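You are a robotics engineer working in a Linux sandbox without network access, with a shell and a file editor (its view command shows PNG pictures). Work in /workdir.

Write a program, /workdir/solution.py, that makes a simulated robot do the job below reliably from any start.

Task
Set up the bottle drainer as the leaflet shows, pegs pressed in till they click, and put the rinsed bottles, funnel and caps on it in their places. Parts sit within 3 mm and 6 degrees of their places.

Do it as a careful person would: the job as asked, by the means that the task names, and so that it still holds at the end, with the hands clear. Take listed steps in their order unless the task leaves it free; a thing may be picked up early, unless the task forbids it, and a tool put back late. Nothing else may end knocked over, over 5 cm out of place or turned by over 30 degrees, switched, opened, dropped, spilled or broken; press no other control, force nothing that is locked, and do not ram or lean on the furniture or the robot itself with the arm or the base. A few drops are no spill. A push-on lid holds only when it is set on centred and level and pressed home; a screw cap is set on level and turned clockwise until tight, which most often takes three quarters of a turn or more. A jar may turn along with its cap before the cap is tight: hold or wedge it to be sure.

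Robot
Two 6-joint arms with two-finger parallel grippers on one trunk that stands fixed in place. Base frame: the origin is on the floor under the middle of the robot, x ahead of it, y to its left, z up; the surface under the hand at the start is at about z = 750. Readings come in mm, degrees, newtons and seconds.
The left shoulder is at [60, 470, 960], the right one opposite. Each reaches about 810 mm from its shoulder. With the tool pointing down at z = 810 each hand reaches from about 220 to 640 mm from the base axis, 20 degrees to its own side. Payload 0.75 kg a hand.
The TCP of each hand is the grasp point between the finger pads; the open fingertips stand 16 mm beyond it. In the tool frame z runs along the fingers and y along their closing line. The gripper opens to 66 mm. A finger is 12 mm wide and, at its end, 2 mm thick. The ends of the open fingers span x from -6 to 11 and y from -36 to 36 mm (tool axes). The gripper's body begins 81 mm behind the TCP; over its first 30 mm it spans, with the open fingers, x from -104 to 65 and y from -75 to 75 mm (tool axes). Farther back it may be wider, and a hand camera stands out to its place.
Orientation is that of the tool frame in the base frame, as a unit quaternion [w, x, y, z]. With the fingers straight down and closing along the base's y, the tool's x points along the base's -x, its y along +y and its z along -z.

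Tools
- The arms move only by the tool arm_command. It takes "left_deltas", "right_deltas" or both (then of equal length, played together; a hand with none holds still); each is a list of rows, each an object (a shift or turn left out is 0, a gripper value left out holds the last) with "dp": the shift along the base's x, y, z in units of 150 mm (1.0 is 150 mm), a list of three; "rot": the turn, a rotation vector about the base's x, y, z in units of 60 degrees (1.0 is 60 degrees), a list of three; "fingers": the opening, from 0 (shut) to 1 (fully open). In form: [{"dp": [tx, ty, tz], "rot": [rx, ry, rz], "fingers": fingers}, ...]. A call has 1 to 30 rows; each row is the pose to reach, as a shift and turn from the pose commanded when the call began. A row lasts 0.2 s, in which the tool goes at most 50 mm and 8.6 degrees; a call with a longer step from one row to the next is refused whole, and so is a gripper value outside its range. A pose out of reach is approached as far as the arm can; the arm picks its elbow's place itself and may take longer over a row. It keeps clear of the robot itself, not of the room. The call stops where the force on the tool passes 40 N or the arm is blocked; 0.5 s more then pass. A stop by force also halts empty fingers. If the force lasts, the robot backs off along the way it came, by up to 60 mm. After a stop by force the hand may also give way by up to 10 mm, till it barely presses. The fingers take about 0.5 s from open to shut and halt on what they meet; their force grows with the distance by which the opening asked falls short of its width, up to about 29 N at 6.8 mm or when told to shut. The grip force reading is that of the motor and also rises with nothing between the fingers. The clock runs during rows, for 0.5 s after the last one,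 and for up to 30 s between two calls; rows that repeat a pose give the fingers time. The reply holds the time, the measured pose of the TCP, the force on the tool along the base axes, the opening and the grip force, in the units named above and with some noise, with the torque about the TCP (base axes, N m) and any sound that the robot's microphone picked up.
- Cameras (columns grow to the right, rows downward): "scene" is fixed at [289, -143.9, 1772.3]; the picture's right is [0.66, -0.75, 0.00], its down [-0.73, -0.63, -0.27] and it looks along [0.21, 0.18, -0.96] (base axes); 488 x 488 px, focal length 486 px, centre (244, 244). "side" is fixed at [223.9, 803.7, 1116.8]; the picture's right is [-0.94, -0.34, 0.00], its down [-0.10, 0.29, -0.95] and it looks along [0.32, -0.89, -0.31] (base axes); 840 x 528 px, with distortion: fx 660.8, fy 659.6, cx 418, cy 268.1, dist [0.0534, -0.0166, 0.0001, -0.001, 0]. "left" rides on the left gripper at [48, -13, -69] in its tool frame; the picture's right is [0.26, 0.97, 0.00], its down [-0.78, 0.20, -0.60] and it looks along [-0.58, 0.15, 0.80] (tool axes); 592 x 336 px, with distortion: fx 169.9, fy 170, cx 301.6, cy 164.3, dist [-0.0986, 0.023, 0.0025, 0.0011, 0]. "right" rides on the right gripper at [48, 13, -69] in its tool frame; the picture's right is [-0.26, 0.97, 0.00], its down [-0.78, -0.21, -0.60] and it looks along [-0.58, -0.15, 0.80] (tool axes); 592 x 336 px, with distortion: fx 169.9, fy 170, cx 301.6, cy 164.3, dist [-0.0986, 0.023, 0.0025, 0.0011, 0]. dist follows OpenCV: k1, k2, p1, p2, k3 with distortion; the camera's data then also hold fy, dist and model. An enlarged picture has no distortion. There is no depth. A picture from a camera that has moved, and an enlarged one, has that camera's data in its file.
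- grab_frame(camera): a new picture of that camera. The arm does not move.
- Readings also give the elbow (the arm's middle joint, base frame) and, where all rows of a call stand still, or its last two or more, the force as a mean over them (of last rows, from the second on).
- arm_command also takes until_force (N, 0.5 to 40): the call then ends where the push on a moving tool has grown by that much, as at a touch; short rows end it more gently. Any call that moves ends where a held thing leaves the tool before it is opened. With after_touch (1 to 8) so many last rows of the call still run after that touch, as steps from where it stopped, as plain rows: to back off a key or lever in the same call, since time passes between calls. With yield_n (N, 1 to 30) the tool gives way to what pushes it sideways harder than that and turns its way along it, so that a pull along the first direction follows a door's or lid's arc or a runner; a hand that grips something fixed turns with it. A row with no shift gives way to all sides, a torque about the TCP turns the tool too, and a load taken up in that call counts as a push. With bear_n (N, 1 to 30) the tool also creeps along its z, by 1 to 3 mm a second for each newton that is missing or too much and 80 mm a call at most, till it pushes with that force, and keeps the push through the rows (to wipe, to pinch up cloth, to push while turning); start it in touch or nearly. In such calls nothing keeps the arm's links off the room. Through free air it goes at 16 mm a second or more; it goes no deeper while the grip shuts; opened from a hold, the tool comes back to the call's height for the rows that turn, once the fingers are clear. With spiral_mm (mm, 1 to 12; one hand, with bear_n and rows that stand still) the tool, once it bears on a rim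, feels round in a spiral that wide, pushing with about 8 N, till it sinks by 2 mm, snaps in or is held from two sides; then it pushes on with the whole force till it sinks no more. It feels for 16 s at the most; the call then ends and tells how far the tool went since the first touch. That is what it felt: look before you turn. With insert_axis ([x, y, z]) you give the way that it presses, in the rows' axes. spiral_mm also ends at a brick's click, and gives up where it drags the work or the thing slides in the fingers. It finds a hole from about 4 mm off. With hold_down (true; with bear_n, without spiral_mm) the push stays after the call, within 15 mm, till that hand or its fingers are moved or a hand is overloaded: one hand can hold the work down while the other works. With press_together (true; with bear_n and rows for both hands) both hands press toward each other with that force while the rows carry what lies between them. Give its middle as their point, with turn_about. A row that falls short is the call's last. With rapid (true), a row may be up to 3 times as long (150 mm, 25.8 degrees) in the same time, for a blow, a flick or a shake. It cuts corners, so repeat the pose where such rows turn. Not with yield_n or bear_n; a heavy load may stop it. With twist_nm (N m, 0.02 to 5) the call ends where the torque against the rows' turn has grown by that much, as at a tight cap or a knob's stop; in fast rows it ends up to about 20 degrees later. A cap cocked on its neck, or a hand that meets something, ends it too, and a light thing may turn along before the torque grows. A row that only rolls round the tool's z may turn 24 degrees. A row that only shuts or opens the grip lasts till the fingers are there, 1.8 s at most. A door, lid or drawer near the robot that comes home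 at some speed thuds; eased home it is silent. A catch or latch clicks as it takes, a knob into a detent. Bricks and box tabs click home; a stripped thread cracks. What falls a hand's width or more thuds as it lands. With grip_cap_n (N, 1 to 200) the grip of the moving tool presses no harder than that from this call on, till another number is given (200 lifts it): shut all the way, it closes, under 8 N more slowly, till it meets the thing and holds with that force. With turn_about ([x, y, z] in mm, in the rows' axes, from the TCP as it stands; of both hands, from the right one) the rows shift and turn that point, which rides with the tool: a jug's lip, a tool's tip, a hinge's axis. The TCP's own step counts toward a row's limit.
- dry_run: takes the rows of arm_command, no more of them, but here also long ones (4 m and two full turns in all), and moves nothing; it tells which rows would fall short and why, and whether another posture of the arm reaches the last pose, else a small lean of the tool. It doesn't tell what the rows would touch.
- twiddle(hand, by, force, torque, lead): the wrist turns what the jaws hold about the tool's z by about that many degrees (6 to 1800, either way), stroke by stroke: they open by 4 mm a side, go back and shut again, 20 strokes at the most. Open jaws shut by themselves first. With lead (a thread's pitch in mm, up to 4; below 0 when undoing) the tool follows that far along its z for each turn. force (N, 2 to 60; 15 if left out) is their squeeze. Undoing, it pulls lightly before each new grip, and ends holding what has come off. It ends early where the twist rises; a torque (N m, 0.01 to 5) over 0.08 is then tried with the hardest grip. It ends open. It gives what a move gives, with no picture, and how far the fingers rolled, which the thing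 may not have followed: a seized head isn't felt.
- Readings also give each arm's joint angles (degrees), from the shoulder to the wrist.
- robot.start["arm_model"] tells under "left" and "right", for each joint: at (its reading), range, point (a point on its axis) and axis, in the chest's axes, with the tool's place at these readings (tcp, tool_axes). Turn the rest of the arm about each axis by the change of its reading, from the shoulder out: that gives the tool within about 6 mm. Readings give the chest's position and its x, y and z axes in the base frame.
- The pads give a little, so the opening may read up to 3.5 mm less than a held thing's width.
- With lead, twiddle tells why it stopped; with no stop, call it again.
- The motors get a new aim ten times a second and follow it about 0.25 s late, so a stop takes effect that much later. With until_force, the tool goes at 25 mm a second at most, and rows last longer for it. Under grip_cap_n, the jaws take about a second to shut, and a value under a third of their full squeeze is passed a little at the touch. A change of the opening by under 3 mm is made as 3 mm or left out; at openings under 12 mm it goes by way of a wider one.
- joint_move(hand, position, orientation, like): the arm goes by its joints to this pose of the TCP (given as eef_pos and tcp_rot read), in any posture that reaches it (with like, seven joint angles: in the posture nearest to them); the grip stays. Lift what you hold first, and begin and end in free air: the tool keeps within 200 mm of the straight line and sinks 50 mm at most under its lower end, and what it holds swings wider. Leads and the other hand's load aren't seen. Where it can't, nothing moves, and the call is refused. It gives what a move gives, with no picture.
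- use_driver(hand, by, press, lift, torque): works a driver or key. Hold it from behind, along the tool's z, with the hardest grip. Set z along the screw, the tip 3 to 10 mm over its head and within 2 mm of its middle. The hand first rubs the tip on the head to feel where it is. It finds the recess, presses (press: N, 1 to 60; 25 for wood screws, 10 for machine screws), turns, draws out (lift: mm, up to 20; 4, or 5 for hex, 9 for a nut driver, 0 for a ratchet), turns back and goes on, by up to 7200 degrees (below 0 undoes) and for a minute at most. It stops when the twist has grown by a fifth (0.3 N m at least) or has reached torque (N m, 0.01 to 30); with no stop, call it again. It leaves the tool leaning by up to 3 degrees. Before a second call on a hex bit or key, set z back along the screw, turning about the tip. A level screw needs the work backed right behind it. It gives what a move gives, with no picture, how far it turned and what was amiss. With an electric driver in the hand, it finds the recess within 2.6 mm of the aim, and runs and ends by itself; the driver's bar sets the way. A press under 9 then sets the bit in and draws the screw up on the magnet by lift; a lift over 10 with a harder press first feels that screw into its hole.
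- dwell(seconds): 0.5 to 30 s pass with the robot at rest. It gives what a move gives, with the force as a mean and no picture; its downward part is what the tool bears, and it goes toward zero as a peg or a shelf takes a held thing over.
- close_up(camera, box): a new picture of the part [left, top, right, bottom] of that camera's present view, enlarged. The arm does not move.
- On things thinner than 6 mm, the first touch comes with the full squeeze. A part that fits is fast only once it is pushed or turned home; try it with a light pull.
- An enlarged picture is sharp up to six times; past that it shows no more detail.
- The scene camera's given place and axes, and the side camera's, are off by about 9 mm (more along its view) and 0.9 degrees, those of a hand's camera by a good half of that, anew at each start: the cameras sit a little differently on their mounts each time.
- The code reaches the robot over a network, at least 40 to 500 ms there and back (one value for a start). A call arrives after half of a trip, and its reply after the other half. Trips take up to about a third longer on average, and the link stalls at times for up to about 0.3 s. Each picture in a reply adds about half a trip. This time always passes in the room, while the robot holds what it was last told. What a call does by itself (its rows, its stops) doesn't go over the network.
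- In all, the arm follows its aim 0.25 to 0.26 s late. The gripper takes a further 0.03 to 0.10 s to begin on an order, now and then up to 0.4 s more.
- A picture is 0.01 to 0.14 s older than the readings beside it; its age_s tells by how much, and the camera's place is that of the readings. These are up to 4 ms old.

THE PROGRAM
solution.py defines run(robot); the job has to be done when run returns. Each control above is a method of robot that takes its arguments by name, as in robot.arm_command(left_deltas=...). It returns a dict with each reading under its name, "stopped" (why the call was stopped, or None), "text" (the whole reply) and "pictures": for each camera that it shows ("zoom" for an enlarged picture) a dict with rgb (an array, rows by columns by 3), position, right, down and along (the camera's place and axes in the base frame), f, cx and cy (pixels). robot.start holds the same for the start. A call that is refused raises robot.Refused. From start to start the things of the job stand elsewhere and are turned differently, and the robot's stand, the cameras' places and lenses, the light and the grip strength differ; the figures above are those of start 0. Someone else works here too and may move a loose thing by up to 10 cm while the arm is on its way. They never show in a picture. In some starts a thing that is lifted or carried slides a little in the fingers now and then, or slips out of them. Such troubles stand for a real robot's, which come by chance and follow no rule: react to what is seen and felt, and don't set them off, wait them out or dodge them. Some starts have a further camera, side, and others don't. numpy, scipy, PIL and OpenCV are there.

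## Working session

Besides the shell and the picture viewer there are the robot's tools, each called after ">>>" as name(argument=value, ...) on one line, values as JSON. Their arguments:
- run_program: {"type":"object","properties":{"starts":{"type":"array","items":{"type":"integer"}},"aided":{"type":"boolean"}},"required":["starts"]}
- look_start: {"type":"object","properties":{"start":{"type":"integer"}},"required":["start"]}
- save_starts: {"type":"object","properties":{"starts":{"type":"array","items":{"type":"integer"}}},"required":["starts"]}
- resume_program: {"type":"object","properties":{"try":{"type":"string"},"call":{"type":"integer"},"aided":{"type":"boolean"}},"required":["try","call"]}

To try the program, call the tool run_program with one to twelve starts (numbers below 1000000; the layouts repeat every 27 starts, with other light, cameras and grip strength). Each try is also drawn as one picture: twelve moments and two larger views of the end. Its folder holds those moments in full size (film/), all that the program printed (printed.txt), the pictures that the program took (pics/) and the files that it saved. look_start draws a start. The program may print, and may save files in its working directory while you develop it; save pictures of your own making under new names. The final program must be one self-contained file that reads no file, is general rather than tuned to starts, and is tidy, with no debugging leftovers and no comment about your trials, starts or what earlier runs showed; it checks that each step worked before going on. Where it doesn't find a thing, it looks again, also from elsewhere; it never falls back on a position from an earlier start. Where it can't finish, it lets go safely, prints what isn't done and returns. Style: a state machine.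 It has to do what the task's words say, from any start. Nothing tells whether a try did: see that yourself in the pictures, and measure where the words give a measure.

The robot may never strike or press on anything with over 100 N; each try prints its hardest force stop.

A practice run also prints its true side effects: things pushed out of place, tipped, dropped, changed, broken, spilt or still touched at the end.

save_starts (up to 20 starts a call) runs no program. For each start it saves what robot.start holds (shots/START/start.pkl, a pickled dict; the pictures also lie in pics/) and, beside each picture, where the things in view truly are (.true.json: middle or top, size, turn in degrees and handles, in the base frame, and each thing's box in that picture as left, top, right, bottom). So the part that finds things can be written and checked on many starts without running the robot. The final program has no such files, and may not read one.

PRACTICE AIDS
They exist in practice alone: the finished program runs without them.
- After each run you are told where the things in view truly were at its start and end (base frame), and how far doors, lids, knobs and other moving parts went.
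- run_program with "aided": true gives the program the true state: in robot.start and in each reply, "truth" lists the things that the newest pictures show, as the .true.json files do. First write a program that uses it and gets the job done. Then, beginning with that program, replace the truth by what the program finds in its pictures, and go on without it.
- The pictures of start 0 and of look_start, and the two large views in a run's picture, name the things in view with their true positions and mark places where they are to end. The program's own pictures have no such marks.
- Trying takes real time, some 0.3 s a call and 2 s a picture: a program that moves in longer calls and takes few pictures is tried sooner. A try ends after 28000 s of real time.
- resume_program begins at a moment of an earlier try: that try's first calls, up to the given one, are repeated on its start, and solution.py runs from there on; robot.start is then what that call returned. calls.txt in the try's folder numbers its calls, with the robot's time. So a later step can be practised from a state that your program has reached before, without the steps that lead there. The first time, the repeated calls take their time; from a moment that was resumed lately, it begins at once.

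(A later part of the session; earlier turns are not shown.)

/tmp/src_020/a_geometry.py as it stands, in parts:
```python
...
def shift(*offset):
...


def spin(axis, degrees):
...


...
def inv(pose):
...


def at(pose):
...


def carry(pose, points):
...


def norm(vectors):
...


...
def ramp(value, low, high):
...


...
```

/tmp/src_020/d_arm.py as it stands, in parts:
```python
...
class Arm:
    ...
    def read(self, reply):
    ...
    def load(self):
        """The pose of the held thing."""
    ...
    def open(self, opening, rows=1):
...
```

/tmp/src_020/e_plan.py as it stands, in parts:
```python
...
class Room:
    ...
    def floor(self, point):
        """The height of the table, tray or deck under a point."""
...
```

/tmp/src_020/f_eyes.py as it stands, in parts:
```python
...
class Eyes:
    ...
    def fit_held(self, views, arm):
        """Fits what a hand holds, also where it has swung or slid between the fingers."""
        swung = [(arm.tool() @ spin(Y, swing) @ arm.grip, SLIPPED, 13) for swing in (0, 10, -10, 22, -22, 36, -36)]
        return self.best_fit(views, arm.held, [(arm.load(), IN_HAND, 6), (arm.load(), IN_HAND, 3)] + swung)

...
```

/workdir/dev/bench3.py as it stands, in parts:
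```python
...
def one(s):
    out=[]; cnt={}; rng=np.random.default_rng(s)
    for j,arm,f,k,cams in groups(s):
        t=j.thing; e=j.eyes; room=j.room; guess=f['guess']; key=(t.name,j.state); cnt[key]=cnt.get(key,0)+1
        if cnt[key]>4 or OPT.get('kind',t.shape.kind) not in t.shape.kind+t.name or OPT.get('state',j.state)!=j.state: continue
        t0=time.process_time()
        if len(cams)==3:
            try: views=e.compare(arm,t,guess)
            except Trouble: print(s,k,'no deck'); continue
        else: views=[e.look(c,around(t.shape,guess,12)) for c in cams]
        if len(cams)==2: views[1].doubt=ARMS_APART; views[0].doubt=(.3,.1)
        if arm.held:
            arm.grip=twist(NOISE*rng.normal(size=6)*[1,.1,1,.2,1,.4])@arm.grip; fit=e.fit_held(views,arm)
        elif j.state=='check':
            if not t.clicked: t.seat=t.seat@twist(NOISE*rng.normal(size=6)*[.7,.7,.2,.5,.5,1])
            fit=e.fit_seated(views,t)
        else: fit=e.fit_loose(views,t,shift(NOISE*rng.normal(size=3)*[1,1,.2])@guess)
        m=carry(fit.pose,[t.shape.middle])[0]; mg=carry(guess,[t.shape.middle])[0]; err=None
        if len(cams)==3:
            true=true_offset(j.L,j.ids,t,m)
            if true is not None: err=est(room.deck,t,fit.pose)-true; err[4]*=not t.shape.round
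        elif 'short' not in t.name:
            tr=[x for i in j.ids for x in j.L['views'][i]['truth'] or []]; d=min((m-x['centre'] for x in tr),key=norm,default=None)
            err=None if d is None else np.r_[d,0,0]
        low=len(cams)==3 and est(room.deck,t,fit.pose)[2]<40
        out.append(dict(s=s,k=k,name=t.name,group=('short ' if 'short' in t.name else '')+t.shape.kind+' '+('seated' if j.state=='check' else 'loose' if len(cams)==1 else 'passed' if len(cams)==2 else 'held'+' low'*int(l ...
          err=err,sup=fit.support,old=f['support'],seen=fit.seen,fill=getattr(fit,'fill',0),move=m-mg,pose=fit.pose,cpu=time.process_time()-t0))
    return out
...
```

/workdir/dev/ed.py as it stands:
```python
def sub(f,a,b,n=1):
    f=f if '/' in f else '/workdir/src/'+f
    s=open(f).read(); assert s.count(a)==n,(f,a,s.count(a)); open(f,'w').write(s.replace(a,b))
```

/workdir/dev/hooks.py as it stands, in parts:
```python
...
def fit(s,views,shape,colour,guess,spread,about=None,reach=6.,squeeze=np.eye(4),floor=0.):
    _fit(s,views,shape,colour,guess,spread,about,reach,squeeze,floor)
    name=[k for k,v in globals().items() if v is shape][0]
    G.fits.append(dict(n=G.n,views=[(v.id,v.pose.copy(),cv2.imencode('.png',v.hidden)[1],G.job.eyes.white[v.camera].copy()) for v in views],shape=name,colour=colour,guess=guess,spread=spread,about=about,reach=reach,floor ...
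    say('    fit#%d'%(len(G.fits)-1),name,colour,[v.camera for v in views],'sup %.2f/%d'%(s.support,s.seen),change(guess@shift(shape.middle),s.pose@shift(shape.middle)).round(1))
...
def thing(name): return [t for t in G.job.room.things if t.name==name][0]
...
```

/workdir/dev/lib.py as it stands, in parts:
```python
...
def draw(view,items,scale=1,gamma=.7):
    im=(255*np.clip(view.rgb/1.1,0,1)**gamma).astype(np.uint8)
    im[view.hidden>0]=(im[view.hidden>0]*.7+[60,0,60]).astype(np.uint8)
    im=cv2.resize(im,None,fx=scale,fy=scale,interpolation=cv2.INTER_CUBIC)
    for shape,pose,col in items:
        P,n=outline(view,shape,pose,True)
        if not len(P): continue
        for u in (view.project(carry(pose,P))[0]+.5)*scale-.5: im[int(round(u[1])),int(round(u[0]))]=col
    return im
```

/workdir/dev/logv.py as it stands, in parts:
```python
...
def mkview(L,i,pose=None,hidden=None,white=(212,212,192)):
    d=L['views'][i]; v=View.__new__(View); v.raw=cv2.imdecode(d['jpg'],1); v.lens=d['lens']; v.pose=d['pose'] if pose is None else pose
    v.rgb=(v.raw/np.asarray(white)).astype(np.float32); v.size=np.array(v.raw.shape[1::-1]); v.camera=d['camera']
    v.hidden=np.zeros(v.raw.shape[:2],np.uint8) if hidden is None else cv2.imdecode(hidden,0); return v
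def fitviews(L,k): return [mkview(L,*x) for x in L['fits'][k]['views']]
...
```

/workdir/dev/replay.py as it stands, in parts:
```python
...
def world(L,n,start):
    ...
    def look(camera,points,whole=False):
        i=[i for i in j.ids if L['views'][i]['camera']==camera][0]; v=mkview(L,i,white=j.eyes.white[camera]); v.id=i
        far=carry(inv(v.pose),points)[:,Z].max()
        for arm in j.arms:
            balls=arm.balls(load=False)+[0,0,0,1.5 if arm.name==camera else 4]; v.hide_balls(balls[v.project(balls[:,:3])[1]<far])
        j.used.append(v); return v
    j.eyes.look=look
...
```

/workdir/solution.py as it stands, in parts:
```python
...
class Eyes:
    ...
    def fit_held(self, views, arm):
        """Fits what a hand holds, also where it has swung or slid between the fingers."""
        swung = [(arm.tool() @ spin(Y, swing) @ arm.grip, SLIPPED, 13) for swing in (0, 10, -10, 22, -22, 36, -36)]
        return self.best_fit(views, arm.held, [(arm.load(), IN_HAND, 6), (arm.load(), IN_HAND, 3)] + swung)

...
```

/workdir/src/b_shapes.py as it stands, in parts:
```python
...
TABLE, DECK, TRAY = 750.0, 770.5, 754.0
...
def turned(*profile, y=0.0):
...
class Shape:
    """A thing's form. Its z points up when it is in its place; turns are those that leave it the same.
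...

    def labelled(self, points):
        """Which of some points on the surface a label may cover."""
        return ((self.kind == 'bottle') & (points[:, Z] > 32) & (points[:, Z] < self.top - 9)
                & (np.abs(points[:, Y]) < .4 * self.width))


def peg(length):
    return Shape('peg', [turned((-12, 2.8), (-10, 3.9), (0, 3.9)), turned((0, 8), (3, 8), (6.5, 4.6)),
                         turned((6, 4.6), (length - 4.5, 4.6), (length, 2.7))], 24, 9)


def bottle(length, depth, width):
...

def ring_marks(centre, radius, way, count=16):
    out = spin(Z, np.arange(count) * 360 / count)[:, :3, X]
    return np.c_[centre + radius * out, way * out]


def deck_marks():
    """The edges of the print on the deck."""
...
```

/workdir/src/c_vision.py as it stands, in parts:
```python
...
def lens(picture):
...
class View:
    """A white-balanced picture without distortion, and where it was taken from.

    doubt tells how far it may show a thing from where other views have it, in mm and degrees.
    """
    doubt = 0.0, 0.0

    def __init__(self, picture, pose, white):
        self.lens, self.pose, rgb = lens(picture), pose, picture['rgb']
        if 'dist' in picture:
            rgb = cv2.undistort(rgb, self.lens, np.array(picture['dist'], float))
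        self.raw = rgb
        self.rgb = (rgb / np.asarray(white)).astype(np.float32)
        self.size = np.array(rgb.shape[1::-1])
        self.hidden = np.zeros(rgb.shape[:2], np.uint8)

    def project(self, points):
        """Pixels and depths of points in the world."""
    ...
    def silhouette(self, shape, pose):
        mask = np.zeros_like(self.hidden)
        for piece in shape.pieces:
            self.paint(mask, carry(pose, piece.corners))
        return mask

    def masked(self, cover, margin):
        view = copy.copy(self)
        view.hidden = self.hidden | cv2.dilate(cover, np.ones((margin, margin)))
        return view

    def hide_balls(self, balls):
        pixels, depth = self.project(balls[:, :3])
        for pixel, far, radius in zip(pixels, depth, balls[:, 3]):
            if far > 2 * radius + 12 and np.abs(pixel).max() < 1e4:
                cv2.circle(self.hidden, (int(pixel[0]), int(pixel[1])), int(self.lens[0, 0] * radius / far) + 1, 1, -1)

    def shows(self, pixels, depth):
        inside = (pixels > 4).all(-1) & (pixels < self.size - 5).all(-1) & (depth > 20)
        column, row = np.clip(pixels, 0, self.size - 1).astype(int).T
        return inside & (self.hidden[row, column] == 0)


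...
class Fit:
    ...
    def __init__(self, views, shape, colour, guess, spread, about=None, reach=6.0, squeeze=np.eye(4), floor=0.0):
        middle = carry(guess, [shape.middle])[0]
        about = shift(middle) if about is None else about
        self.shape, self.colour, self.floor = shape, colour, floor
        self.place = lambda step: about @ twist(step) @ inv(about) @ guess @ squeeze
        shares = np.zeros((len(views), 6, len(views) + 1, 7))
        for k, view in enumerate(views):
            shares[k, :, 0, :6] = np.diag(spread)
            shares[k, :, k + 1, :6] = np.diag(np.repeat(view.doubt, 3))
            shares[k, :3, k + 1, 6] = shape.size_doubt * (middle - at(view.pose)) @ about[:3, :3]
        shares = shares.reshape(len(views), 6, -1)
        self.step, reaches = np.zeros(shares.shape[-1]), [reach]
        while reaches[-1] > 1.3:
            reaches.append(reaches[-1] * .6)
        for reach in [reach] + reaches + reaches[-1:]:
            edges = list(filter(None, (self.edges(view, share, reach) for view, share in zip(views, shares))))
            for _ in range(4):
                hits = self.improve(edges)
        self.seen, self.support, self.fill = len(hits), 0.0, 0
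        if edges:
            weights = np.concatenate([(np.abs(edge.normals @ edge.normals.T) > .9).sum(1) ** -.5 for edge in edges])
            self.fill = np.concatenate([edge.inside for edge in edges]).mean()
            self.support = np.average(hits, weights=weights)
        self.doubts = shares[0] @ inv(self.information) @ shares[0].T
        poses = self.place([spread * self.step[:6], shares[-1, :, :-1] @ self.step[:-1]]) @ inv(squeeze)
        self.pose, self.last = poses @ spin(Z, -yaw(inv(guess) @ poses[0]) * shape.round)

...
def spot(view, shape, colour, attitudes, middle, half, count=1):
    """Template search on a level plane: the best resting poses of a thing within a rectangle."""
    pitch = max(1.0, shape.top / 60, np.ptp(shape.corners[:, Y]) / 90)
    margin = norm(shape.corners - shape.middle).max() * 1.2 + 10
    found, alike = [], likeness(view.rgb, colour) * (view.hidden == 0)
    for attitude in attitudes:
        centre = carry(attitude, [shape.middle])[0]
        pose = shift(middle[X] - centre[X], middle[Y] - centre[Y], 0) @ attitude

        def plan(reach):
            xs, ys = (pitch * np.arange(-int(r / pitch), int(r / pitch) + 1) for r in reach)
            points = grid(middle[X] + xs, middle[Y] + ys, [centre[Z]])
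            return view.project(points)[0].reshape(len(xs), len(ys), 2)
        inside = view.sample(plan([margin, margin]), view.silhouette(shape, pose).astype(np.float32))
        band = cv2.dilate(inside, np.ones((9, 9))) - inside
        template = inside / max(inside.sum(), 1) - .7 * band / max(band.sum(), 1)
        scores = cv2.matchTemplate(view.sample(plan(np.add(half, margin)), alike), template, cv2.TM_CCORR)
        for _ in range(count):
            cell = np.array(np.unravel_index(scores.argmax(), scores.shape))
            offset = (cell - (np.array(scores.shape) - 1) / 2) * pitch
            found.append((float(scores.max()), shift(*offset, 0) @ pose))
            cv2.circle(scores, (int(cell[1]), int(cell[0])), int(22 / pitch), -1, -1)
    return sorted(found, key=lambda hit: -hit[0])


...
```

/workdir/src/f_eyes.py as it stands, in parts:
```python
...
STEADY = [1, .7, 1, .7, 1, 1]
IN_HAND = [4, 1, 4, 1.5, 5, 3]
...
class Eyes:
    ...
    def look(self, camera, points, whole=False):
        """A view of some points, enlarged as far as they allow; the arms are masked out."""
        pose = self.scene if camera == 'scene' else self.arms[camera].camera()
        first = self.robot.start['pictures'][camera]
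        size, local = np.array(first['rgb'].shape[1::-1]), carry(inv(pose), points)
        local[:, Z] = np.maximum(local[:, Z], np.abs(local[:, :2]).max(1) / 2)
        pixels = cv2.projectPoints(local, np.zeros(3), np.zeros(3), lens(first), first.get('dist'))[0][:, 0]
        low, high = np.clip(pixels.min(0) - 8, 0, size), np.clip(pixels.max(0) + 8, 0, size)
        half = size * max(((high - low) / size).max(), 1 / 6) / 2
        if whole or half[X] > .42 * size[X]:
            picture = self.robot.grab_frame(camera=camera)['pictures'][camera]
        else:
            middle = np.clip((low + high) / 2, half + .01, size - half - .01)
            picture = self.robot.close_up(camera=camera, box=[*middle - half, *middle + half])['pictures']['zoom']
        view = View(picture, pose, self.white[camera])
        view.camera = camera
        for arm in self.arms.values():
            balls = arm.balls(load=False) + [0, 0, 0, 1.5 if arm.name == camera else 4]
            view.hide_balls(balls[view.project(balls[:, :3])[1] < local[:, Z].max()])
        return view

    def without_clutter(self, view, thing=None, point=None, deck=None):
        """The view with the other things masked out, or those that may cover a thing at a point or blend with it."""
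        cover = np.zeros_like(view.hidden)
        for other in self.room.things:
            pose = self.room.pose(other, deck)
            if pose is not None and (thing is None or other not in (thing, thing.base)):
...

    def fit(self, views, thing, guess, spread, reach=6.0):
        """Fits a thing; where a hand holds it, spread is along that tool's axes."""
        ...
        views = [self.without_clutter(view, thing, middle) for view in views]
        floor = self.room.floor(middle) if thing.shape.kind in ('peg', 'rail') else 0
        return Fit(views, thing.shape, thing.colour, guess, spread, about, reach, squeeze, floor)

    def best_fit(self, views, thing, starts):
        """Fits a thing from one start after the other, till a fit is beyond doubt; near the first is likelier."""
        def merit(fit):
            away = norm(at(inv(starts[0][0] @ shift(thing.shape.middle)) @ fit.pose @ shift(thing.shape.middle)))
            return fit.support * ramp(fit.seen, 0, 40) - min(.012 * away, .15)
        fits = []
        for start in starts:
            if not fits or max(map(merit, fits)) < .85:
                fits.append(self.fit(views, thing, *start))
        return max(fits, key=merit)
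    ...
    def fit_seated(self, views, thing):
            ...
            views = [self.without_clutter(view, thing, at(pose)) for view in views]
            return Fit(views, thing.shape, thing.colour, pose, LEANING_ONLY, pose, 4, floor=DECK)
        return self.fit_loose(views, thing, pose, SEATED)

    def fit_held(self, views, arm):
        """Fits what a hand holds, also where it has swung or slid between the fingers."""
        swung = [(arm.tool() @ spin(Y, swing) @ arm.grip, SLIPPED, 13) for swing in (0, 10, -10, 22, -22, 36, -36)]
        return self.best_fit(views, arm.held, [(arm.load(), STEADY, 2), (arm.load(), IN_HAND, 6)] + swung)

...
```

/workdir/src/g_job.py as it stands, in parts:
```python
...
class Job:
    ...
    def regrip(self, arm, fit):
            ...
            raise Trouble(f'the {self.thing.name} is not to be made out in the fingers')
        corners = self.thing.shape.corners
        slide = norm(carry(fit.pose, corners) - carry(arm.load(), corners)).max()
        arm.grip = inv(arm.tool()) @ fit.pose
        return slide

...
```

```bash
cd /workdir/dev; export OMP_NUM_THREADS=1 OPENBLAS_NUM_THREADS=1; python - <<'E'
from ed import sub
sub('c_vision.py','''    doubt tells how far it may show a thing from where other views have it, in mm and degrees.
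''','''    clear is the depth up to which nothing is in the way of each pixel. doubt tells how far the view may show a
    thing from where other views have it, in mm and degrees.
''')
sub('c_vision.py','''self.hidden = np.zeros(rgb.shape[:2], np.uint8)''','''self.clear = np.full(rgb.shape[:2], np.inf, np.float32)''')
sub('c_vision.py','''mask = np.zeros_like(self.hidden)''','''mask = np.zeros(self.clear.shape, np.uint8)''')
sub('c_vision.py','''view.hidden = self.hidden | cv2.dilate(cover, np.ones((margin, margin)))''','''view.clear = np.where(cv2.dilate(cover, np.ones((margin, margin))), 0, self.clear)''')
sub('c_vision.py','''        for pixel, far, radius in zip(pixels, depth, balls[:, 3]):
            if far > 2 * radius + 12 and np.abs(pixel).max() < 1e4:
                cv2.circle(self.hidden, (int(pixel[0]), int(pixel[1])), int(self.lens[0, 0] * radius / far) + 1, 1, -1)
''','''        for k in np.argsort(balls[:, 3] - depth):
            (column, row), far, radius = pixels[k], depth[k], balls[k, 3]
            if far > 2 * radius + 12 and max(abs(column), abs(row)) < 1e4:
                size = int(self.lens[0, 0] * radius / far) + 1
                cv2.circle(self.clear, (int(column), int(row)), size, far - radius - 3, -1)
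''')
sub('c_vision.py','''inside & (self.hidden[row, column] == 0)''','''inside & (depth < self.clear[row, column])''')
sub('c_vision.py','''(view.hidden == 0)''','''np.isinf(view.clear)''')
sub('f_eyes.py','''np.zeros_like(view.hidden)''','''np.zeros(view.clear.shape, np.uint8)''')
sub('f_eyes.py','''        for arm in self.arms.values():
            balls = arm.balls(load=False) + [0, 0, 0, 1.5 if arm.name == camera else 4]
            view.hide_balls(balls[view.project(balls[:, :3])[1] < local[:, Z].max()])
''','''        view.hide_balls(np.concatenate([arm.balls(load=False) + [0, 0, 0, 1.5 if arm.name == camera else 4]
                                        for arm in self.arms.values()]))
''')
sub('./hooks.py',"cv2.imencode('.png',v.hidden)[1]","cv2.imencode('.png',np.minimum(v.clear,65535).clip(0).astype(np.uint16))[1]")
sub('./lib.py',"im[view.hidden>0]=(im[view.hidden>0]*.7+[60,0,60]).astype(np.uint8)","h=view.clear<6e4; im[h]=(im[h]*.7+[60,0,60]).astype(np.uint8)")
sub('./logv.py',"v.hidden=np.zeros(v.raw.shape[:2],np.uint8) if hidden is None else cv2.imdecode(hidden,0); return v","""v.clear=np.full(v.raw.shape[:2],np.inf,np.float32)
    if hidden is not None:
        h=cv2.imdecode(hidden,-1); v.clear=np.where(h>0,0,v.clear) if h.dtype==np.uint8 else np.where(h<6e4,h,v.clear).astype(np.float32)
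    return v""")
sub('./replay.py',"""        far=carry(inv(v.pose),points)[:,Z].max()
        for arm in j.arms:
            balls=arm.balls(load=False)+[0,0,0,1.5 if arm.name==camera else 4]; v.hide_balls(balls[v.project(balls[:,:3])[1]<far])
""","""        v.hide_balls(np.concatenate([arm.balls(load=False)+[0,0,0,1.5 if arm.name==camera else 4] for arm in j.arms]))
""")
# wide start first again, for comparison
sub('f_eyes.py','''[(arm.load(), STEADY, 2), (arm.load(), IN_HAND, 6)] + swung)''','''[(arm.load(), IN_HAND, 6), (arm.load(), IN_HAND, 3)] + swung)''')
E
python dbg3.py 41 415; python bench3.py | cut -c1-300 | grep -v "loose"
```

```text
0.85/187 [-0.4 -0.1  1.   0.1  1.   0.4] 
0.80/182 [-0.4 -0.1  1.   0.1  1.   0.3] 
0.86/184 [-0.5 -0.   1.   0.1  0.9  2.8] 
0.86/188 [-0.5  0.   1.   0.1  1.   2.7] 
0.86/180 [-0.5 -0.   1.   0.1  0.7  4.2] 
0.86/183 [-0.4 -0.1  1.1  0.   1.1  2.6] 
0.84/183 [-0.6 -0.   1.   0.1  0.6  4.5] 
0.87/182 [-0.4 -0.1  1.2  0.   1.2  2.2] *
0.85/191 [-2.6 -0.5 -0.   0.6 -3.5 -0.7] 
bottle held       n136 sup [0.88 0.91 0.96] fill [0.63 0.87] move [0.3 2.  3.4] sd [0.6 0.6 0.5 0.5 1.3] p95 1.5
bottle held low   n 60 sup [0.73 0.86 0.94] fill [0.49 0.85] move [0.5 2.3 3.2] sd [0.8 0.6 0.5 1.1 1.4] p95 1.6
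bottle passed     n 22 sup [0.87 0.95 0.97] fill [0.75 0.91] move [0.7 1.5 1.6] sd [4.8 2.4 0.6 0.  0. ] p95 9.2
bottle seated     n 49 sup [0.83 0.89 0.94] fill [0.74 0.85] move [0.8 1.9 2.2] sd [0.6 0.5 0.5 0.4 1.2] p95 1.2
cap held          n134 sup [0.8  0.83 0.92] fill [0.63 0.74] move [0.5 1.7 2.1] sd [0.5 0.5 0.4 0.6 0. ] p95 1.4
cap seated        n 45 sup [0.82 0.9  0.96] fill [0.85 0.91] move [0.9 2.4 2.7] sd [0.4 0.5 0.2 0.2 0. ] p95 1.0
funnel held       n 18 sup [0.89 0.9  0.96] fill [0.96 0.99] move [0.3 1.2 1.5] sd [0.6 0.5 0.4 0.3 0. ] p95 1.3
funnel seated     n  9 sup [0.83 0.83 0.86] fill [0.84 0.86] move [1.  1.8 2. ] sd [0.6 0.3 0.3 0.2 0. ] p95 1.1
peg held          n 95 sup [0.86 0.9  0.97] fill [0.9  0.98] move [0.6 1.8 3.6] sd [0.6 0.5 0.4 0.4 0. ] p95 1.4
peg passed        n  1 sup [0.84 0.84 0.84] fill [0.92 0.92] move [2.3 2.3 2.3] sd [0. 0. 0. 0. 0.] p95 0.0
peg seated        n 53 sup [0.82 0.89 0.94] fill [0.95 1.  ] move [1.  2.2 2.6] sd [0.5 0.5 0.  0.3 0. ] p95 1.2
rail held         n 16 sup [0.85 0.86 0.92] fill [0.84 0.92] move [0.7 4.4 4.4] sd [0.4 0.6 0.4 0.3 0.3] p95 1.3
rail seated       n  8 sup [0.94 0.94 0.95] fill [0.99 0.99] move [0.6 0.9 1.1] sd [0.4 0.4 0.4 0.2 0.1] p95 1.0
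short peg held    n 76 sup [0.83 0.86 0.95] fill [0.92 0.99] move [0.7 3.7 6.9]
short peg seated  n 35 sup [0.84 0.85 0.92] fill [0.99 1.  ] move [0.5 1.5 1.8]
low: 44:575:cap 3:0.00 49:544:cap 4:0.00 36:701:green bot:0.00 38:240:funnel:0.01 41:491:yellow bo:0.73 41:265:funnel:0.75 38:198:middle sh:0.76 49:272:left shor:0.76 49:295:middle sh:0.77 39:168:cap rail:0.77 50:169:cap rail:0.77 44:305:left shor:0.78 38:181:left shor:0.78 34:449:cap 4:0.79 44:524:
cpu 0.13
```

View /workdir/v/log.png

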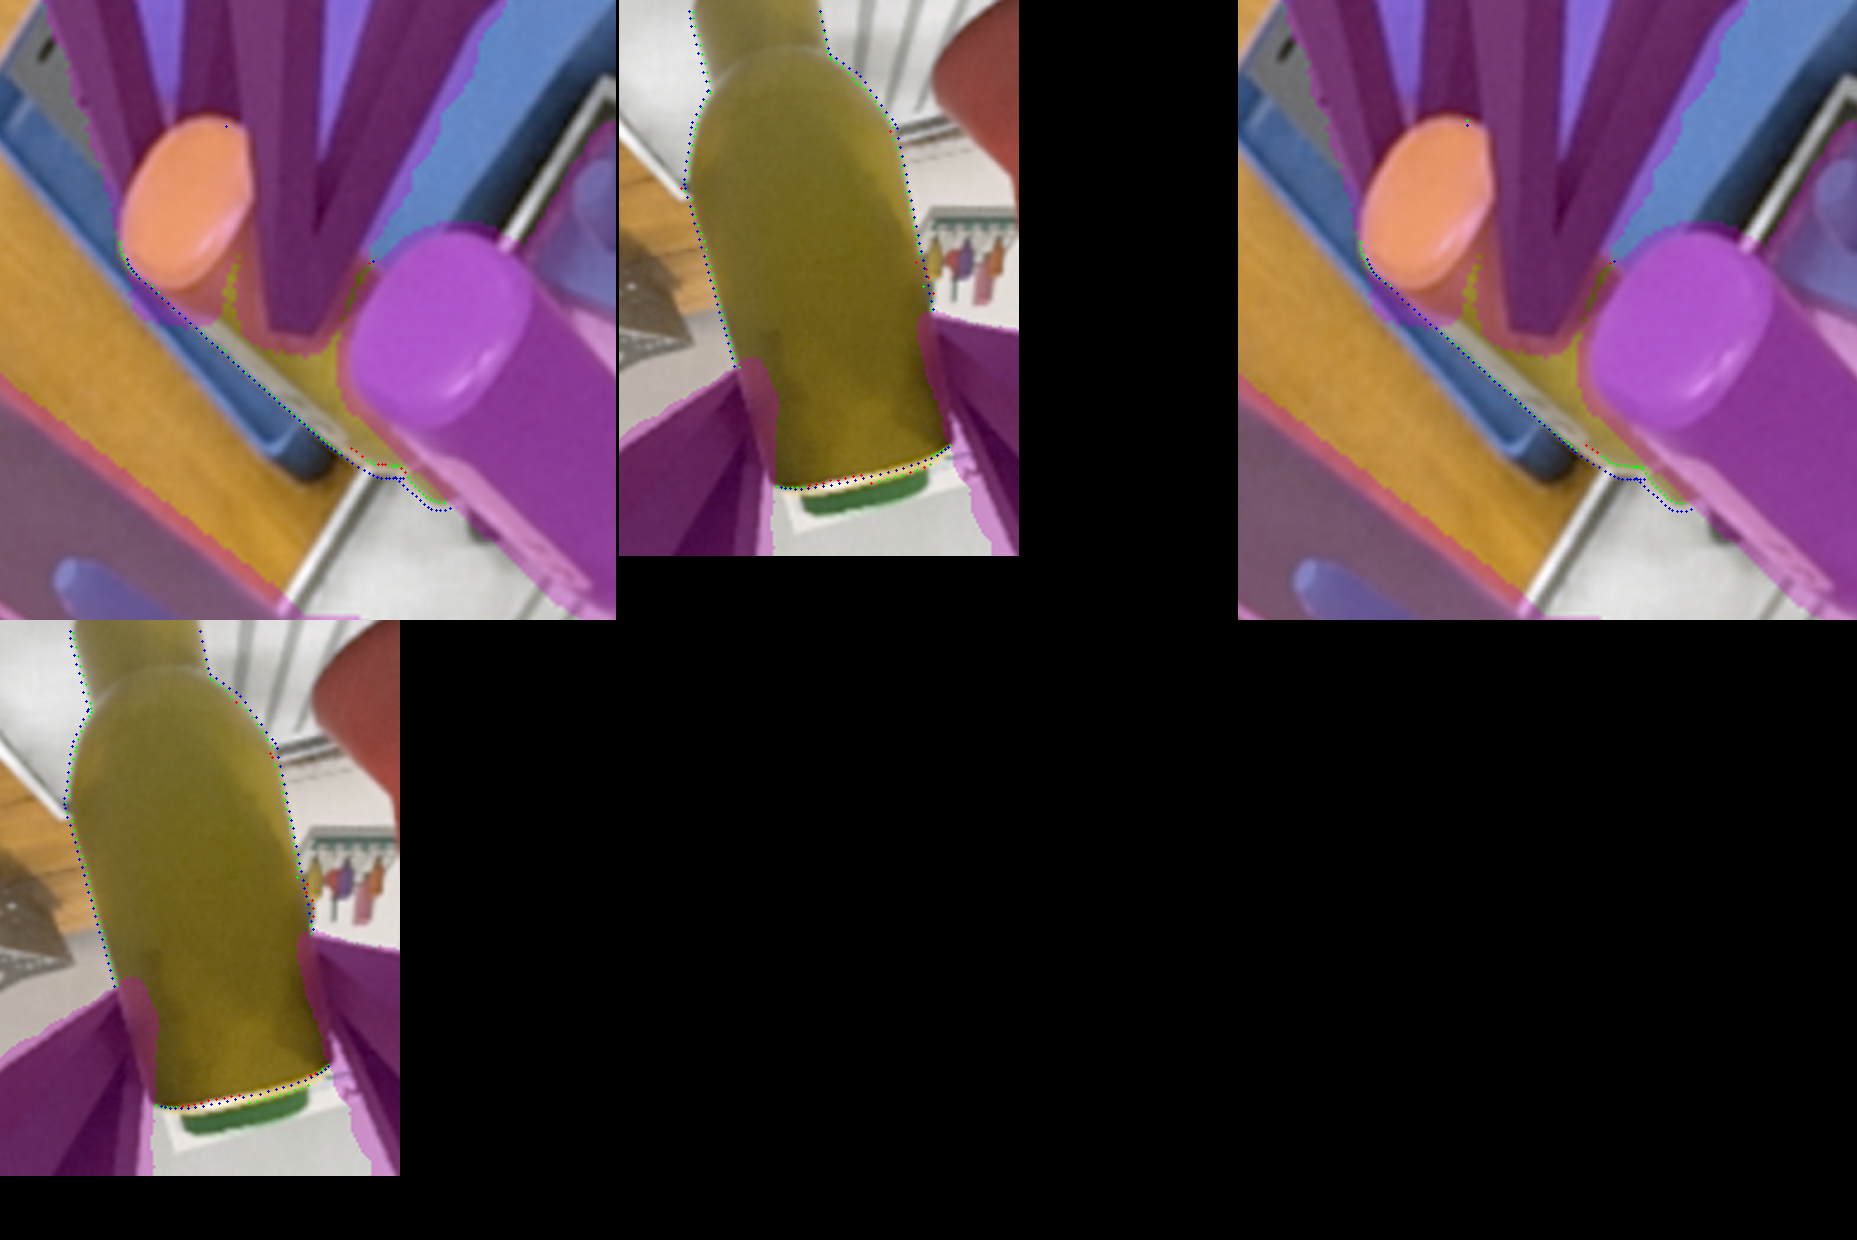

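```bash
cd /workdir/dev; export OMP_NUM_THREADS=1 OPENBLAS_NUM_THREADS=1; python - <<'E'
from ed import sub
sub('f_eyes.py','''        def merit(fit):
            away = norm(at(inv(starts[0][0] @ shift(thing.shape.middle)) @ fit.pose @ shift(thing.shape.middle)))
            return fit.support * ramp(fit.seen, 0, 40) - min(.012 * away, .15)
        fits = []
        for start in starts:
            if not fits or max(map(merit, fits)) < .85:
''','''        def merit(fit):
            return fit.support * ramp(fit.seen, 0, 40) - .15 * ramp(thing.shape.apart(fit.pose, starts[0][0]), 1, 6)
        fits = []
        for start in starts:
            if not fits or max(map(merit, fits)) < .85:
''')
sub('b_shapes.py','''    def labelled(''','''    def apart(self, first, second):
        """How far the thing's surface moves at most from one pose to another."""
        return norm(carry(first, self.corners) - carry(second, self.corners)).max()

    def labelled(''')
sub('f_eyes.py','''    def fit_held(self, views, arm):''','''    def fit_held(self, views, arm, spread=IN_HAND):''')
sub('f_eyes.py','''        return self.best_fit(views, arm.held, [(arm.load(), IN_HAND, 6), (arm.load(), IN_HAND, 3)] + swung)''','''        return self.best_fit(views, arm.held, [(arm.load(), spread, 1 + spread[X]), (arm.load(), IN_HAND, 3)] + swung)''')
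sub('g_job.py','''        corners = self.thing.shape.corners
        slide = norm(carry(fit.pose, corners) - carry(arm.load(), corners)).max()
''','''        slide = self.thing.shape.apart(fit.pose, arm.load())
''')
sub('c_vision.py','''            self.fill = np.concatenate([edge.inside for edge in edges]).mean()
            self.support = np.average(hits, weights=weights)
''','''            filled = np.concatenate([edge.inside for edge in edges]).mean()
            self.support = np.average(hits, weights=weights) * ramp(filled, .15, .35)
''')
sub('c_vision.py','''self.seen, self.support, self.fill = len(hits), 0.0, 0''','''self.seen, self.support = len(hits), 0.0''')
sub('./bench3.py',"fit=e.fit_held(views,arm)","fit=e.fit_held(views,arm,STEADY if j.state=='set_down' and t.shape.kind=='bottle' else IN_HAND)")
E
python bench3.py | cut -c1-300 | sed 's/fill [^]]*]//'; python bench3.py noise=2.5 | cut -c1-300| sed 's/fill [^]]*]//'
```

```text
bottle held       n136 sup [0.88 0.9  0.95]  move [0.3 2.  3.4] sd [0.6 0.6 0.6 0.5 1.3] p95 1.5
bottle held low   n 60 sup [0.73 0.88 0.94]  move [0.3 1.6 3.8] sd [1.  0.6 0.5 1.2 1.5] p95 2.7
bottle loose      n 45 sup [0.82 0.92 1.  ]  move [1.3 3.  3.8] sd [3.9 3.1 0.4 0.  0. ] p95 7.6
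bottle passed     n 22 sup [0.86 0.91 0.97]  move [0.7 1.6 1.6] sd [4.8 2.4 0.6 0.  0. ] p95 9.2
bottle seated     n 49 sup [0.83 0.89 0.94]  move [0.8 2.  2.4] sd [0.6 0.5 0.5 0.4 1.3] p95 1.2
cap held          n134 sup [0.8  0.83 0.91]  move [0.6 1.7 2.1] sd [0.5 0.5 0.4 0.7 0. ] p95 1.4
cap loose         n 40 sup [0.79 0.82 0.99]  move [1.4 2.6 3.1] sd [5.8 2.5 0.2 0.  0. ] p95 12.2
cap seated        n 45 sup [0.82 0.9  0.96]  move [0.9 2.4 2.7] sd [0.4 0.5 0.2 0.2 0. ] p95 1.0
funnel held       n 18 sup [0.88 0.88 0.95]  move [0.3 1.2 1.5] sd [0.6 0.5 0.4 0.3 0. ] p95 1.3
funnel loose      n 13 sup [0.75 0.8  0.91]  move [1.1 1.8 2.4] sd [4.2 3.6 0.4 0.  0. ] p95 8.6
funnel seated     n  9 sup [0.83 0.83 0.86]  move [1.  1.8 2. ] sd [0.6 0.3 0.2 0.2 0. ] p95 1.1
peg held          n 95 sup [0.87 0.89 0.97]  move [0.6 1.8 3.6] sd [0.6 0.5 0.4 0.4 0. ] p95 1.4
peg loose         n 30 sup [0.91 0.92 0.95]  move [1.2 2.  2.6] sd [5.1 3.2 0.4 0.  0. ] p95 11.5
peg passed        n  1 sup [0.79 0.79 0.79]  move [1.2 1.2 1.2] sd [0. 0. 0. 0. 0.] p95 0.0
peg seated        n 53 sup [0.82 0.89 0.94]  move [1.  2.2 2.6] sd [0.5 0.5 0.  0.3 0. ] p95 1.2
rail held         n 16 sup [0.84 0.86 0.91]  move [0.7 4.4 4.4] sd [0.4 0.6 0.4 0.4 0.3] p95 1.3
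rail loose        n 11 sup [0.77 0.77 0.96]  move [1.2 1.8 1.9] sd [5.  2.6 0.4 0.  0. ] p95 10.8
rail seated       n  8 sup [0.94 0.94 0.95]  move [0.6 0.9 1.1] sd [0.4 0.4 0.4 0.2 0.1] p95 1.0
short peg held    n 76 sup [0.82 0.85 0.95]  move [0.7 3.7 6.8]
short peg loose   n 32 sup [0.72 0.76 0.87]  move [1.7 3.5 3.6]
short peg seated  n 35 sup [0.84 0.85 0.92]  move [0.5 1.5 1.8]
low: 44:575:cap 3:0.00 49:544:cap 4:0.00 36:701:green bot:0.00 38:240:funnel:0.00 44:305:left shor:0.72 41:491:yellow bo:0.73 41:265:funnel:0.75 38:198:middle sh:0.76 49:272:left shor:0.76 38:181:left shor:0.76 49:295:middle sh:0.77 39:168:cap rail:0.77 50:169:cap rail:0.77 38:213:right sho:0.78 34:
bad: 44:640:cap loose:13.4 44:284:rail loose:13.2 44:524:cap loose:13.2 44:682:cap loose:12.2 44:221:peg loose:11.9 44:623:cap loose:11.9 44:242:peg loose:11.9 44:507:cap loose:11.6 44:208:peg loose:11.1 38:538:cap loose:9.9 36:786:bottle passed:9.7 36:875:bottle passed:9.2
cpu 0.14
bottle held       n136 sup [0.89 0.91 0.95]  move [0.4 2.1 3.3] sd [0.6 0.6 0.6 0.5 1.4] p95 1.5
bottle held low   n 60 sup [0.7  0.86 0.94]  move [0.9 2.4 3.9] sd [1.2 0.6 0.8 1.2 1.5] p95 3.0
bottle loose      n 45 sup [0.81 0.92 1.  ]  move [1.3 3.  3.8] sd [3.9 3.1 0.5 0.  0. ] p95 7.5
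bottle passed     n 22 sup [0.85 0.9  0.97]  move [0.7 1.6 1.9] sd [4.7 2.4 0.8 0.  0. ] p95 9.5
bottle seated     n 49 sup [0.83 0.9  0.95]  move [0.9 2.  2.7] sd [0.7 0.5 0.5 0.3 1.3] p95 1.3
cap held          n134 sup [0.81 0.83 0.92]  move [0.6 1.7 2.2] sd [0.5 0.5 0.4 0.7 0. ] p95 1.4
cap loose         n 40 sup [0.79 0.82 0.99]  move [1.5 2.7 3.4] sd [5.8 2.6 0.6 0.  0. ] p95 12.0
cap seated        n 45 sup [0.81 0.9  0.95]  move [0.9 2.5 2.8] sd [0.4 0.5 0.2 0.2 0. ] p95 1.1
funnel held       n 18 sup [0.9  0.91 0.95]  move [0.4 1.4 1.4] sd [0.6 0.5 0.4 0.4 0. ] p95 1.4
funnel loose      n 13 sup [0.83 0.83 0.92]  move [1.3 1.8 2.3] sd [4.2 3.7 0.6 0.  0. ] p95 8.3
funnel seated     n  9 sup [0.83 0.83 0.87]  move [1.  1.9 2.1] sd [0.7 0.3 0.2 0.1 0. ] p95 1.3
peg held          n 95 sup [0.85 0.91 0.97]  move [0.6 1.9 3.6] sd [0.6 0.5 0.4 0.4 0. ] p95 1.5
peg loose         n 30 sup [0.86 0.91 0.95]  move [1.5 2.8 3.3] sd [5.3 3.1 0.7 0.  0. ] p95 11.7
peg passed        n  1 sup [0.96 0.96 0.96]  move [1. 1. 1.] sd [0. 0. 0. 0. 0.] p95 0.0
peg seated        n 53 sup [0.82 0.89 0.94]  move [1.  2.2 2.6] sd [0.5 0.5 0.  0.3 0. ] p95 1.2
rail held         n 16 sup [0.84 0.85 0.91]  move [0.7 4.4 4.5] sd [0.4 0.6 0.5 0.5 0.3] p95 1.3
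rail loose        n 11 sup [0.78 0.78 0.96]  move [1.2 1.9 1.9] sd [5.  2.6 0.4 0.  0. ] p95 10.7
rail seated       n  8 sup [0.94 0.95 0.96]  move [0.6 0.9 0.9] sd [0.4 0.4 0.4 0.2 0.1] p95 0.9
short peg held    n 76 sup [0.78 0.86 0.95]  move [0.7 4.  7. ]
short peg loose   n 32 sup [0.75 0.77 0.87]  move [2.3 4.2 4.7]
short peg seated  n 35 sup [0.84 0.85 0.92]  move [0.5 1.5 1.8]
low: 44:575:cap 3:0.00 49:544:cap 4:0.00 36:701:green bot:0.00 38:240:funnel:0.00 41:491:yellow bo:0.70 49:295:middle sh:0.75 38:198:middle sh:0.76 50:285:left shor:0.77 49:272:left shor:0.77 44:305:left shor:0.78 39:168:cap rail:0.78 49:330:right sho:0.78 50:169:cap rail:0.78 38:213:right sho:0.79 
bad: 44:524:cap loose:13.7 44:640:cap loose:13.4 44:284:rail loose:13.1 44:221:peg loose:11.9 44:682:cap loose:11.9 44:242:peg loose:11.8 44:623:cap loose:11.8 44:208:peg loose:11.6 44:507:cap loose:11.6 36:786:bottle passed:10.2 38:538:cap loose:9.8 36:875:bottle passed:9.6
cpu 0.26
```

```bash
cd /workdir/dev; export OMP_NUM_THREADS=1 OPENBLAS_NUM_THREADS=1; for a in "44 305" "38 198" "49 272"; do python dbg3.py $a | head -3; cp ../v/log.png "../v/d_${a// /_}.png"; done; python - <<'E'
import cv2,numpy as np,glob
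ims=[cv2.imread(f) for f in sorted(glob.glob('/workdir/v/d_*.png'))]
H=max(i.shape[0] for i in ims); cv2.imwrite('/workdir/v/log.png',np.hstack([np.pad(i,((0,H-i.shape[0]),(0,4),(0,0))) for i in ims]))
E
rm ../v/d_*.png; grep -h -A12 "fetch.*short peg" ../runs/019_start{44,38,49,50}/trace.txt | grep "plan\|measure" | cut -c1-120 | head -30
```

```text
0.72/152 [ 1.5 -0.1  0.5  0.1 -0.1  0. ] *
0.78/151 [ 3.  -3.   0.4  0.  -0.2  0. ] 
0.78/151 [ 3.  -3.   0.4  0.  -0.2  0. ] 
0.76/151 [ 1.3 -1.9  1.3 -0.  -0.3 -0. ] 
0.77/151 [ 1.6 -2.6  1.   0.  -0.2  0. ] 
0.78/151 [ 1.6 -2.6  1.1  0.  -0.2  0. ] 
0.72/152 [ 1.9 -2.6  1.5 -0.  -0.2 -0. ] 
0.78/152 [ 2.7 -4.   1.1  0.  -0.2  0. ] 
0.78/152 [ 2.7 -4.   1.1  0.  -0.2  0. ] 
[234 409]     plan cost 0.1 right h49 tilt45 head-60 roll0 
[277 471]     plan cost 0.0 right h37 tilt45 head-60 roll0 
[306 521]     plan cost 0.0 right h37 tilt45 head75 roll0 
[191 316]     plan cost 0.1 right h49 tilt52 head-60 roll0 
[224 357]     plan cost 0.0 right h37 tilt45 head-60 roll0 
[248 396]     plan cost 0.0 right h49 tilt45 head-60 roll0 
[240 434]     plan cost 0.1 right h49 tilt52 head-60 roll0 
[264 473]     plan cost 0.0 right h37 tilt45 head-60 roll0 
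[291 520]     plan cost 0.0 right h49 tilt45 head60 roll0 
[194 317]     plan cost 0.0 right h37 tilt45 head-75 roll0 
[239 376]     plan cost 0.0 right h37 tilt45 head-75 roll0 
[269 418]     plan cost 0.0 right h49 tilt45 head-75 roll0 
```

View /workdir/v/log.png

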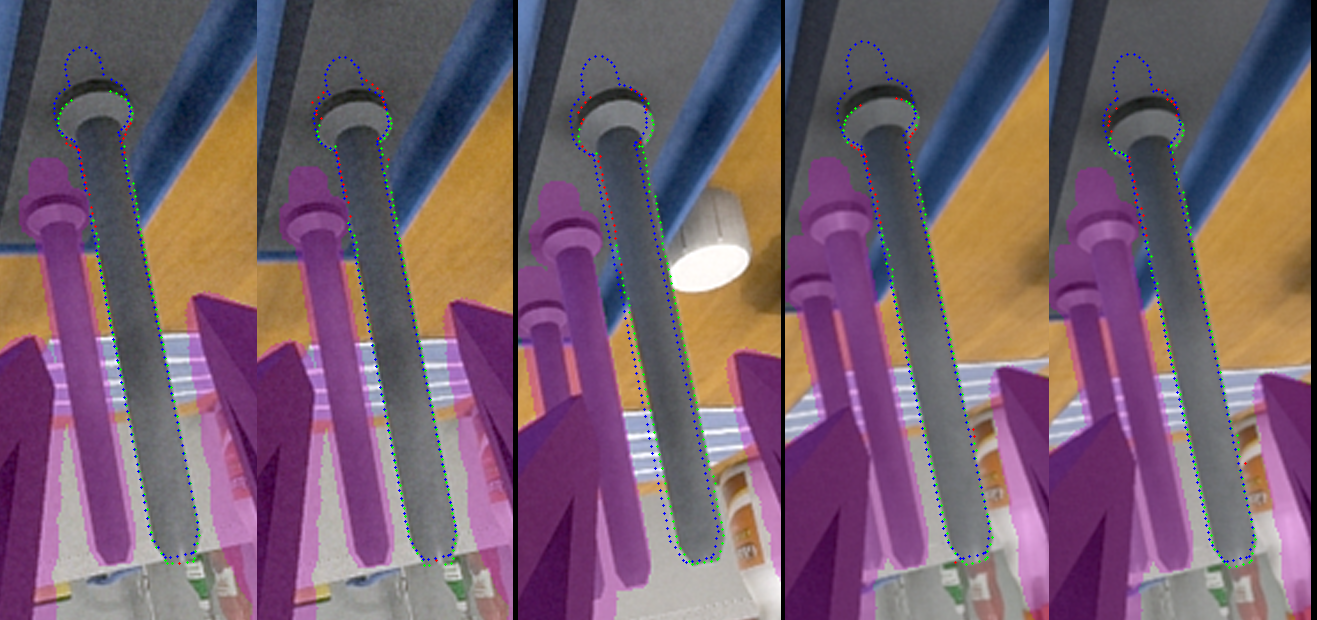

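```bash
cd /workdir/dev; export OMP_NUM_THREADS=1 OPENBLAS_NUM_THREADS=1; python - <<'E'
from ed import sub
sub('b_shapes.py','''def peg(length):
    return Shape('peg', [turned((-12, 2.8), (-10, 3.9), (0, 3.9)), turned((0, 8), (3, 8), (6.5, 4.6)),
                         turned((6, 4.6), (length - 4.5, 4.6), (length, 2.7))], 24, 9)
''','''def peg(length):
    pieces = [turned((-12, 2.8), (-10, 3.9), (0, 3.9)), turned((0, 8), (3, 8), (6.5, 4.6)),
              turned((6, 4.6), (length - 4.5, 4.6), (length, 2.7))]
    return Shape('peg', pieces, 24, 9, ring_marks([0, 0, 3], 8, 1, 32))
''')
s=open('/workdir/src/b_shapes.py').read()
rm='''def ring_marks(centre, radius, way, count=16):
    out = spin(Z, np.arange(count) * 360 / count)[:, :3, X]
    return np.c_[centre + radius * out, way * out]


'''
s=s.replace(rm,'').replace('def peg(length):',rm+'def peg(length):'); open('/workdir/src/b_shapes.py','w').write(s)
sub('f_eyes.py',"floor = self.room.floor(middle) if thing.shape.kind in ('peg', 'rail') else 0","floor = self.room.floor(middle) + {'peg': 1.3, 'rail': 0}.get(thing.shape.kind, -TABLE)")
sub('f_eyes.py',"floor=DECK)","floor=DECK + 1.3)")
E
python bench3.py kind=peg | cut -c1-300 | sed 's/fill [^]]*]//'; python bench3.py kind=peg noise=2.5 | cut -c1-300| sed 's/fill [^]]*]//'
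```

```text
peg held          n 95 sup [0.83 0.86 0.9 ]  move [0.5 1.8 3.7] sd [0.6 0.5 0.4 0.4 0. ] p95 1.4
peg loose         n 30 sup [0.94 0.95 0.97]  move [1.1 1.8 2.5] sd [5.  3.1 0.4 0.  0. ] p95 11.6
peg passed        n  1 sup [0.83 0.83 0.83]  move [1.3 1.3 1.3] sd [0. 0. 0. 0. 0.] p95 0.0
peg seated        n 53 sup [0.84 0.88 0.94]  move [0.9 2.2 2.6] sd [0.5 0.5 0.  0.3 0. ] p95 1.2
short peg held    n 76 sup [0.75 0.84 0.89]  move [0.6 3.7 7.1]
short peg loose   n 32 sup [0.86 0.87 0.92]  move [1.5 3.5 3.7]
short peg seated  n 35 sup [0.84 0.86 0.93]  move [0.5 1.4 1.8]
low: 38:221:right sho:0.75 44:366:right sho:0.79 36:679:right sho:0.81 36:594:middle lo:0.83 39:117:left long:0.83 43:180:left long:0.83 32:795:left shor:0.83 49:334:right sho:0.84 39:154:middle lo:0.84 44:370:right sho:0.85 32:791:left shor:0.85 34:237:right sho:0.85 39:121:left long:0.85 49:217:mi
bad: 44:221:peg loose:12.0 44:242:peg loose:12.0 44:208:peg loose:11.1 36:565:peg loose:8.3 36:578:peg loose:8.2 38:134:peg loose:8.1 38:155:peg loose:7.7 36:607:peg loose:7.7 38:113:peg loose:7.4 43:179:peg loose:6.5 43:231:peg loose:6.3 43:218:peg loose:6.2
cpu 0.18
peg held          n 95 sup [0.83 0.86 0.91]  move [0.5 1.9 3.6] sd [0.6 0.5 0.5 0.4 0. ] p95 1.5
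peg loose         n 30 sup [0.94 0.95 0.97]  move [1.3 2.  2.6] sd [5.2 3.  0.4 0.  0. ] p95 12.0
peg passed        n  1 sup [0.88 0.88 0.88]  move [1.1 1.1 1.1] sd [0. 0. 0. 0. 0.] p95 0.0
peg seated        n 53 sup [0.84 0.88 0.94]  move [0.9 2.2 2.6] sd [0.5 0.5 0.  0.3 0. ] p95 1.2
short peg held    n 76 sup [0.75 0.8  0.9 ]  move [0.7 3.8 7.1]
short peg loose   n 32 sup [0.86 0.88 0.92]  move [1.7 3.5 3.6]
short peg seated  n 35 sup [0.84 0.86 0.93]  move [0.5 1.4 1.8]
low: 49:330:right sho:0.75 38:221:right sho:0.78 44:370:right sho:0.78 49:326:right sho:0.79 44:366:right sho:0.80 32:795:left shor:0.82 36:679:right sho:0.83 39:117:left long:0.83 49:334:right sho:0.84 36:594:middle lo:0.84 39:154:middle lo:0.84 49:217:middle lo:0.85 39:788:left shor:0.85 39:121:le
bad: 44:221:peg loose:12.3 44:242:peg loose:12.2 44:208:peg loose:11.9 38:134:peg loose:8.4 36:565:peg loose:8.3 38:113:peg loose:7.9 36:578:peg loose:7.8 38:155:peg loose:7.7 36:607:peg loose:7.6 43:218:peg loose:6.9 43:231:peg loose:6.5 43:179:peg loose:6.4
cpu 0.38
```

```bash
cd /workdir/dev; export OMP_NUM_THREADS=1 OPENBLAS_NUM_THREADS=1; python dbg3.py 38 221 | head -3
```

```text
0.75/179 [ 0.3  0.2  0.5 -0.  -0.1  0. ] 
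0.75/180 [ 0.3  0.2  0.5 -0.1 -0.1  0. ] *
0.66/183 [ 0.5 -0.5 -2.2  5.7 -0.7  0. ] 
```

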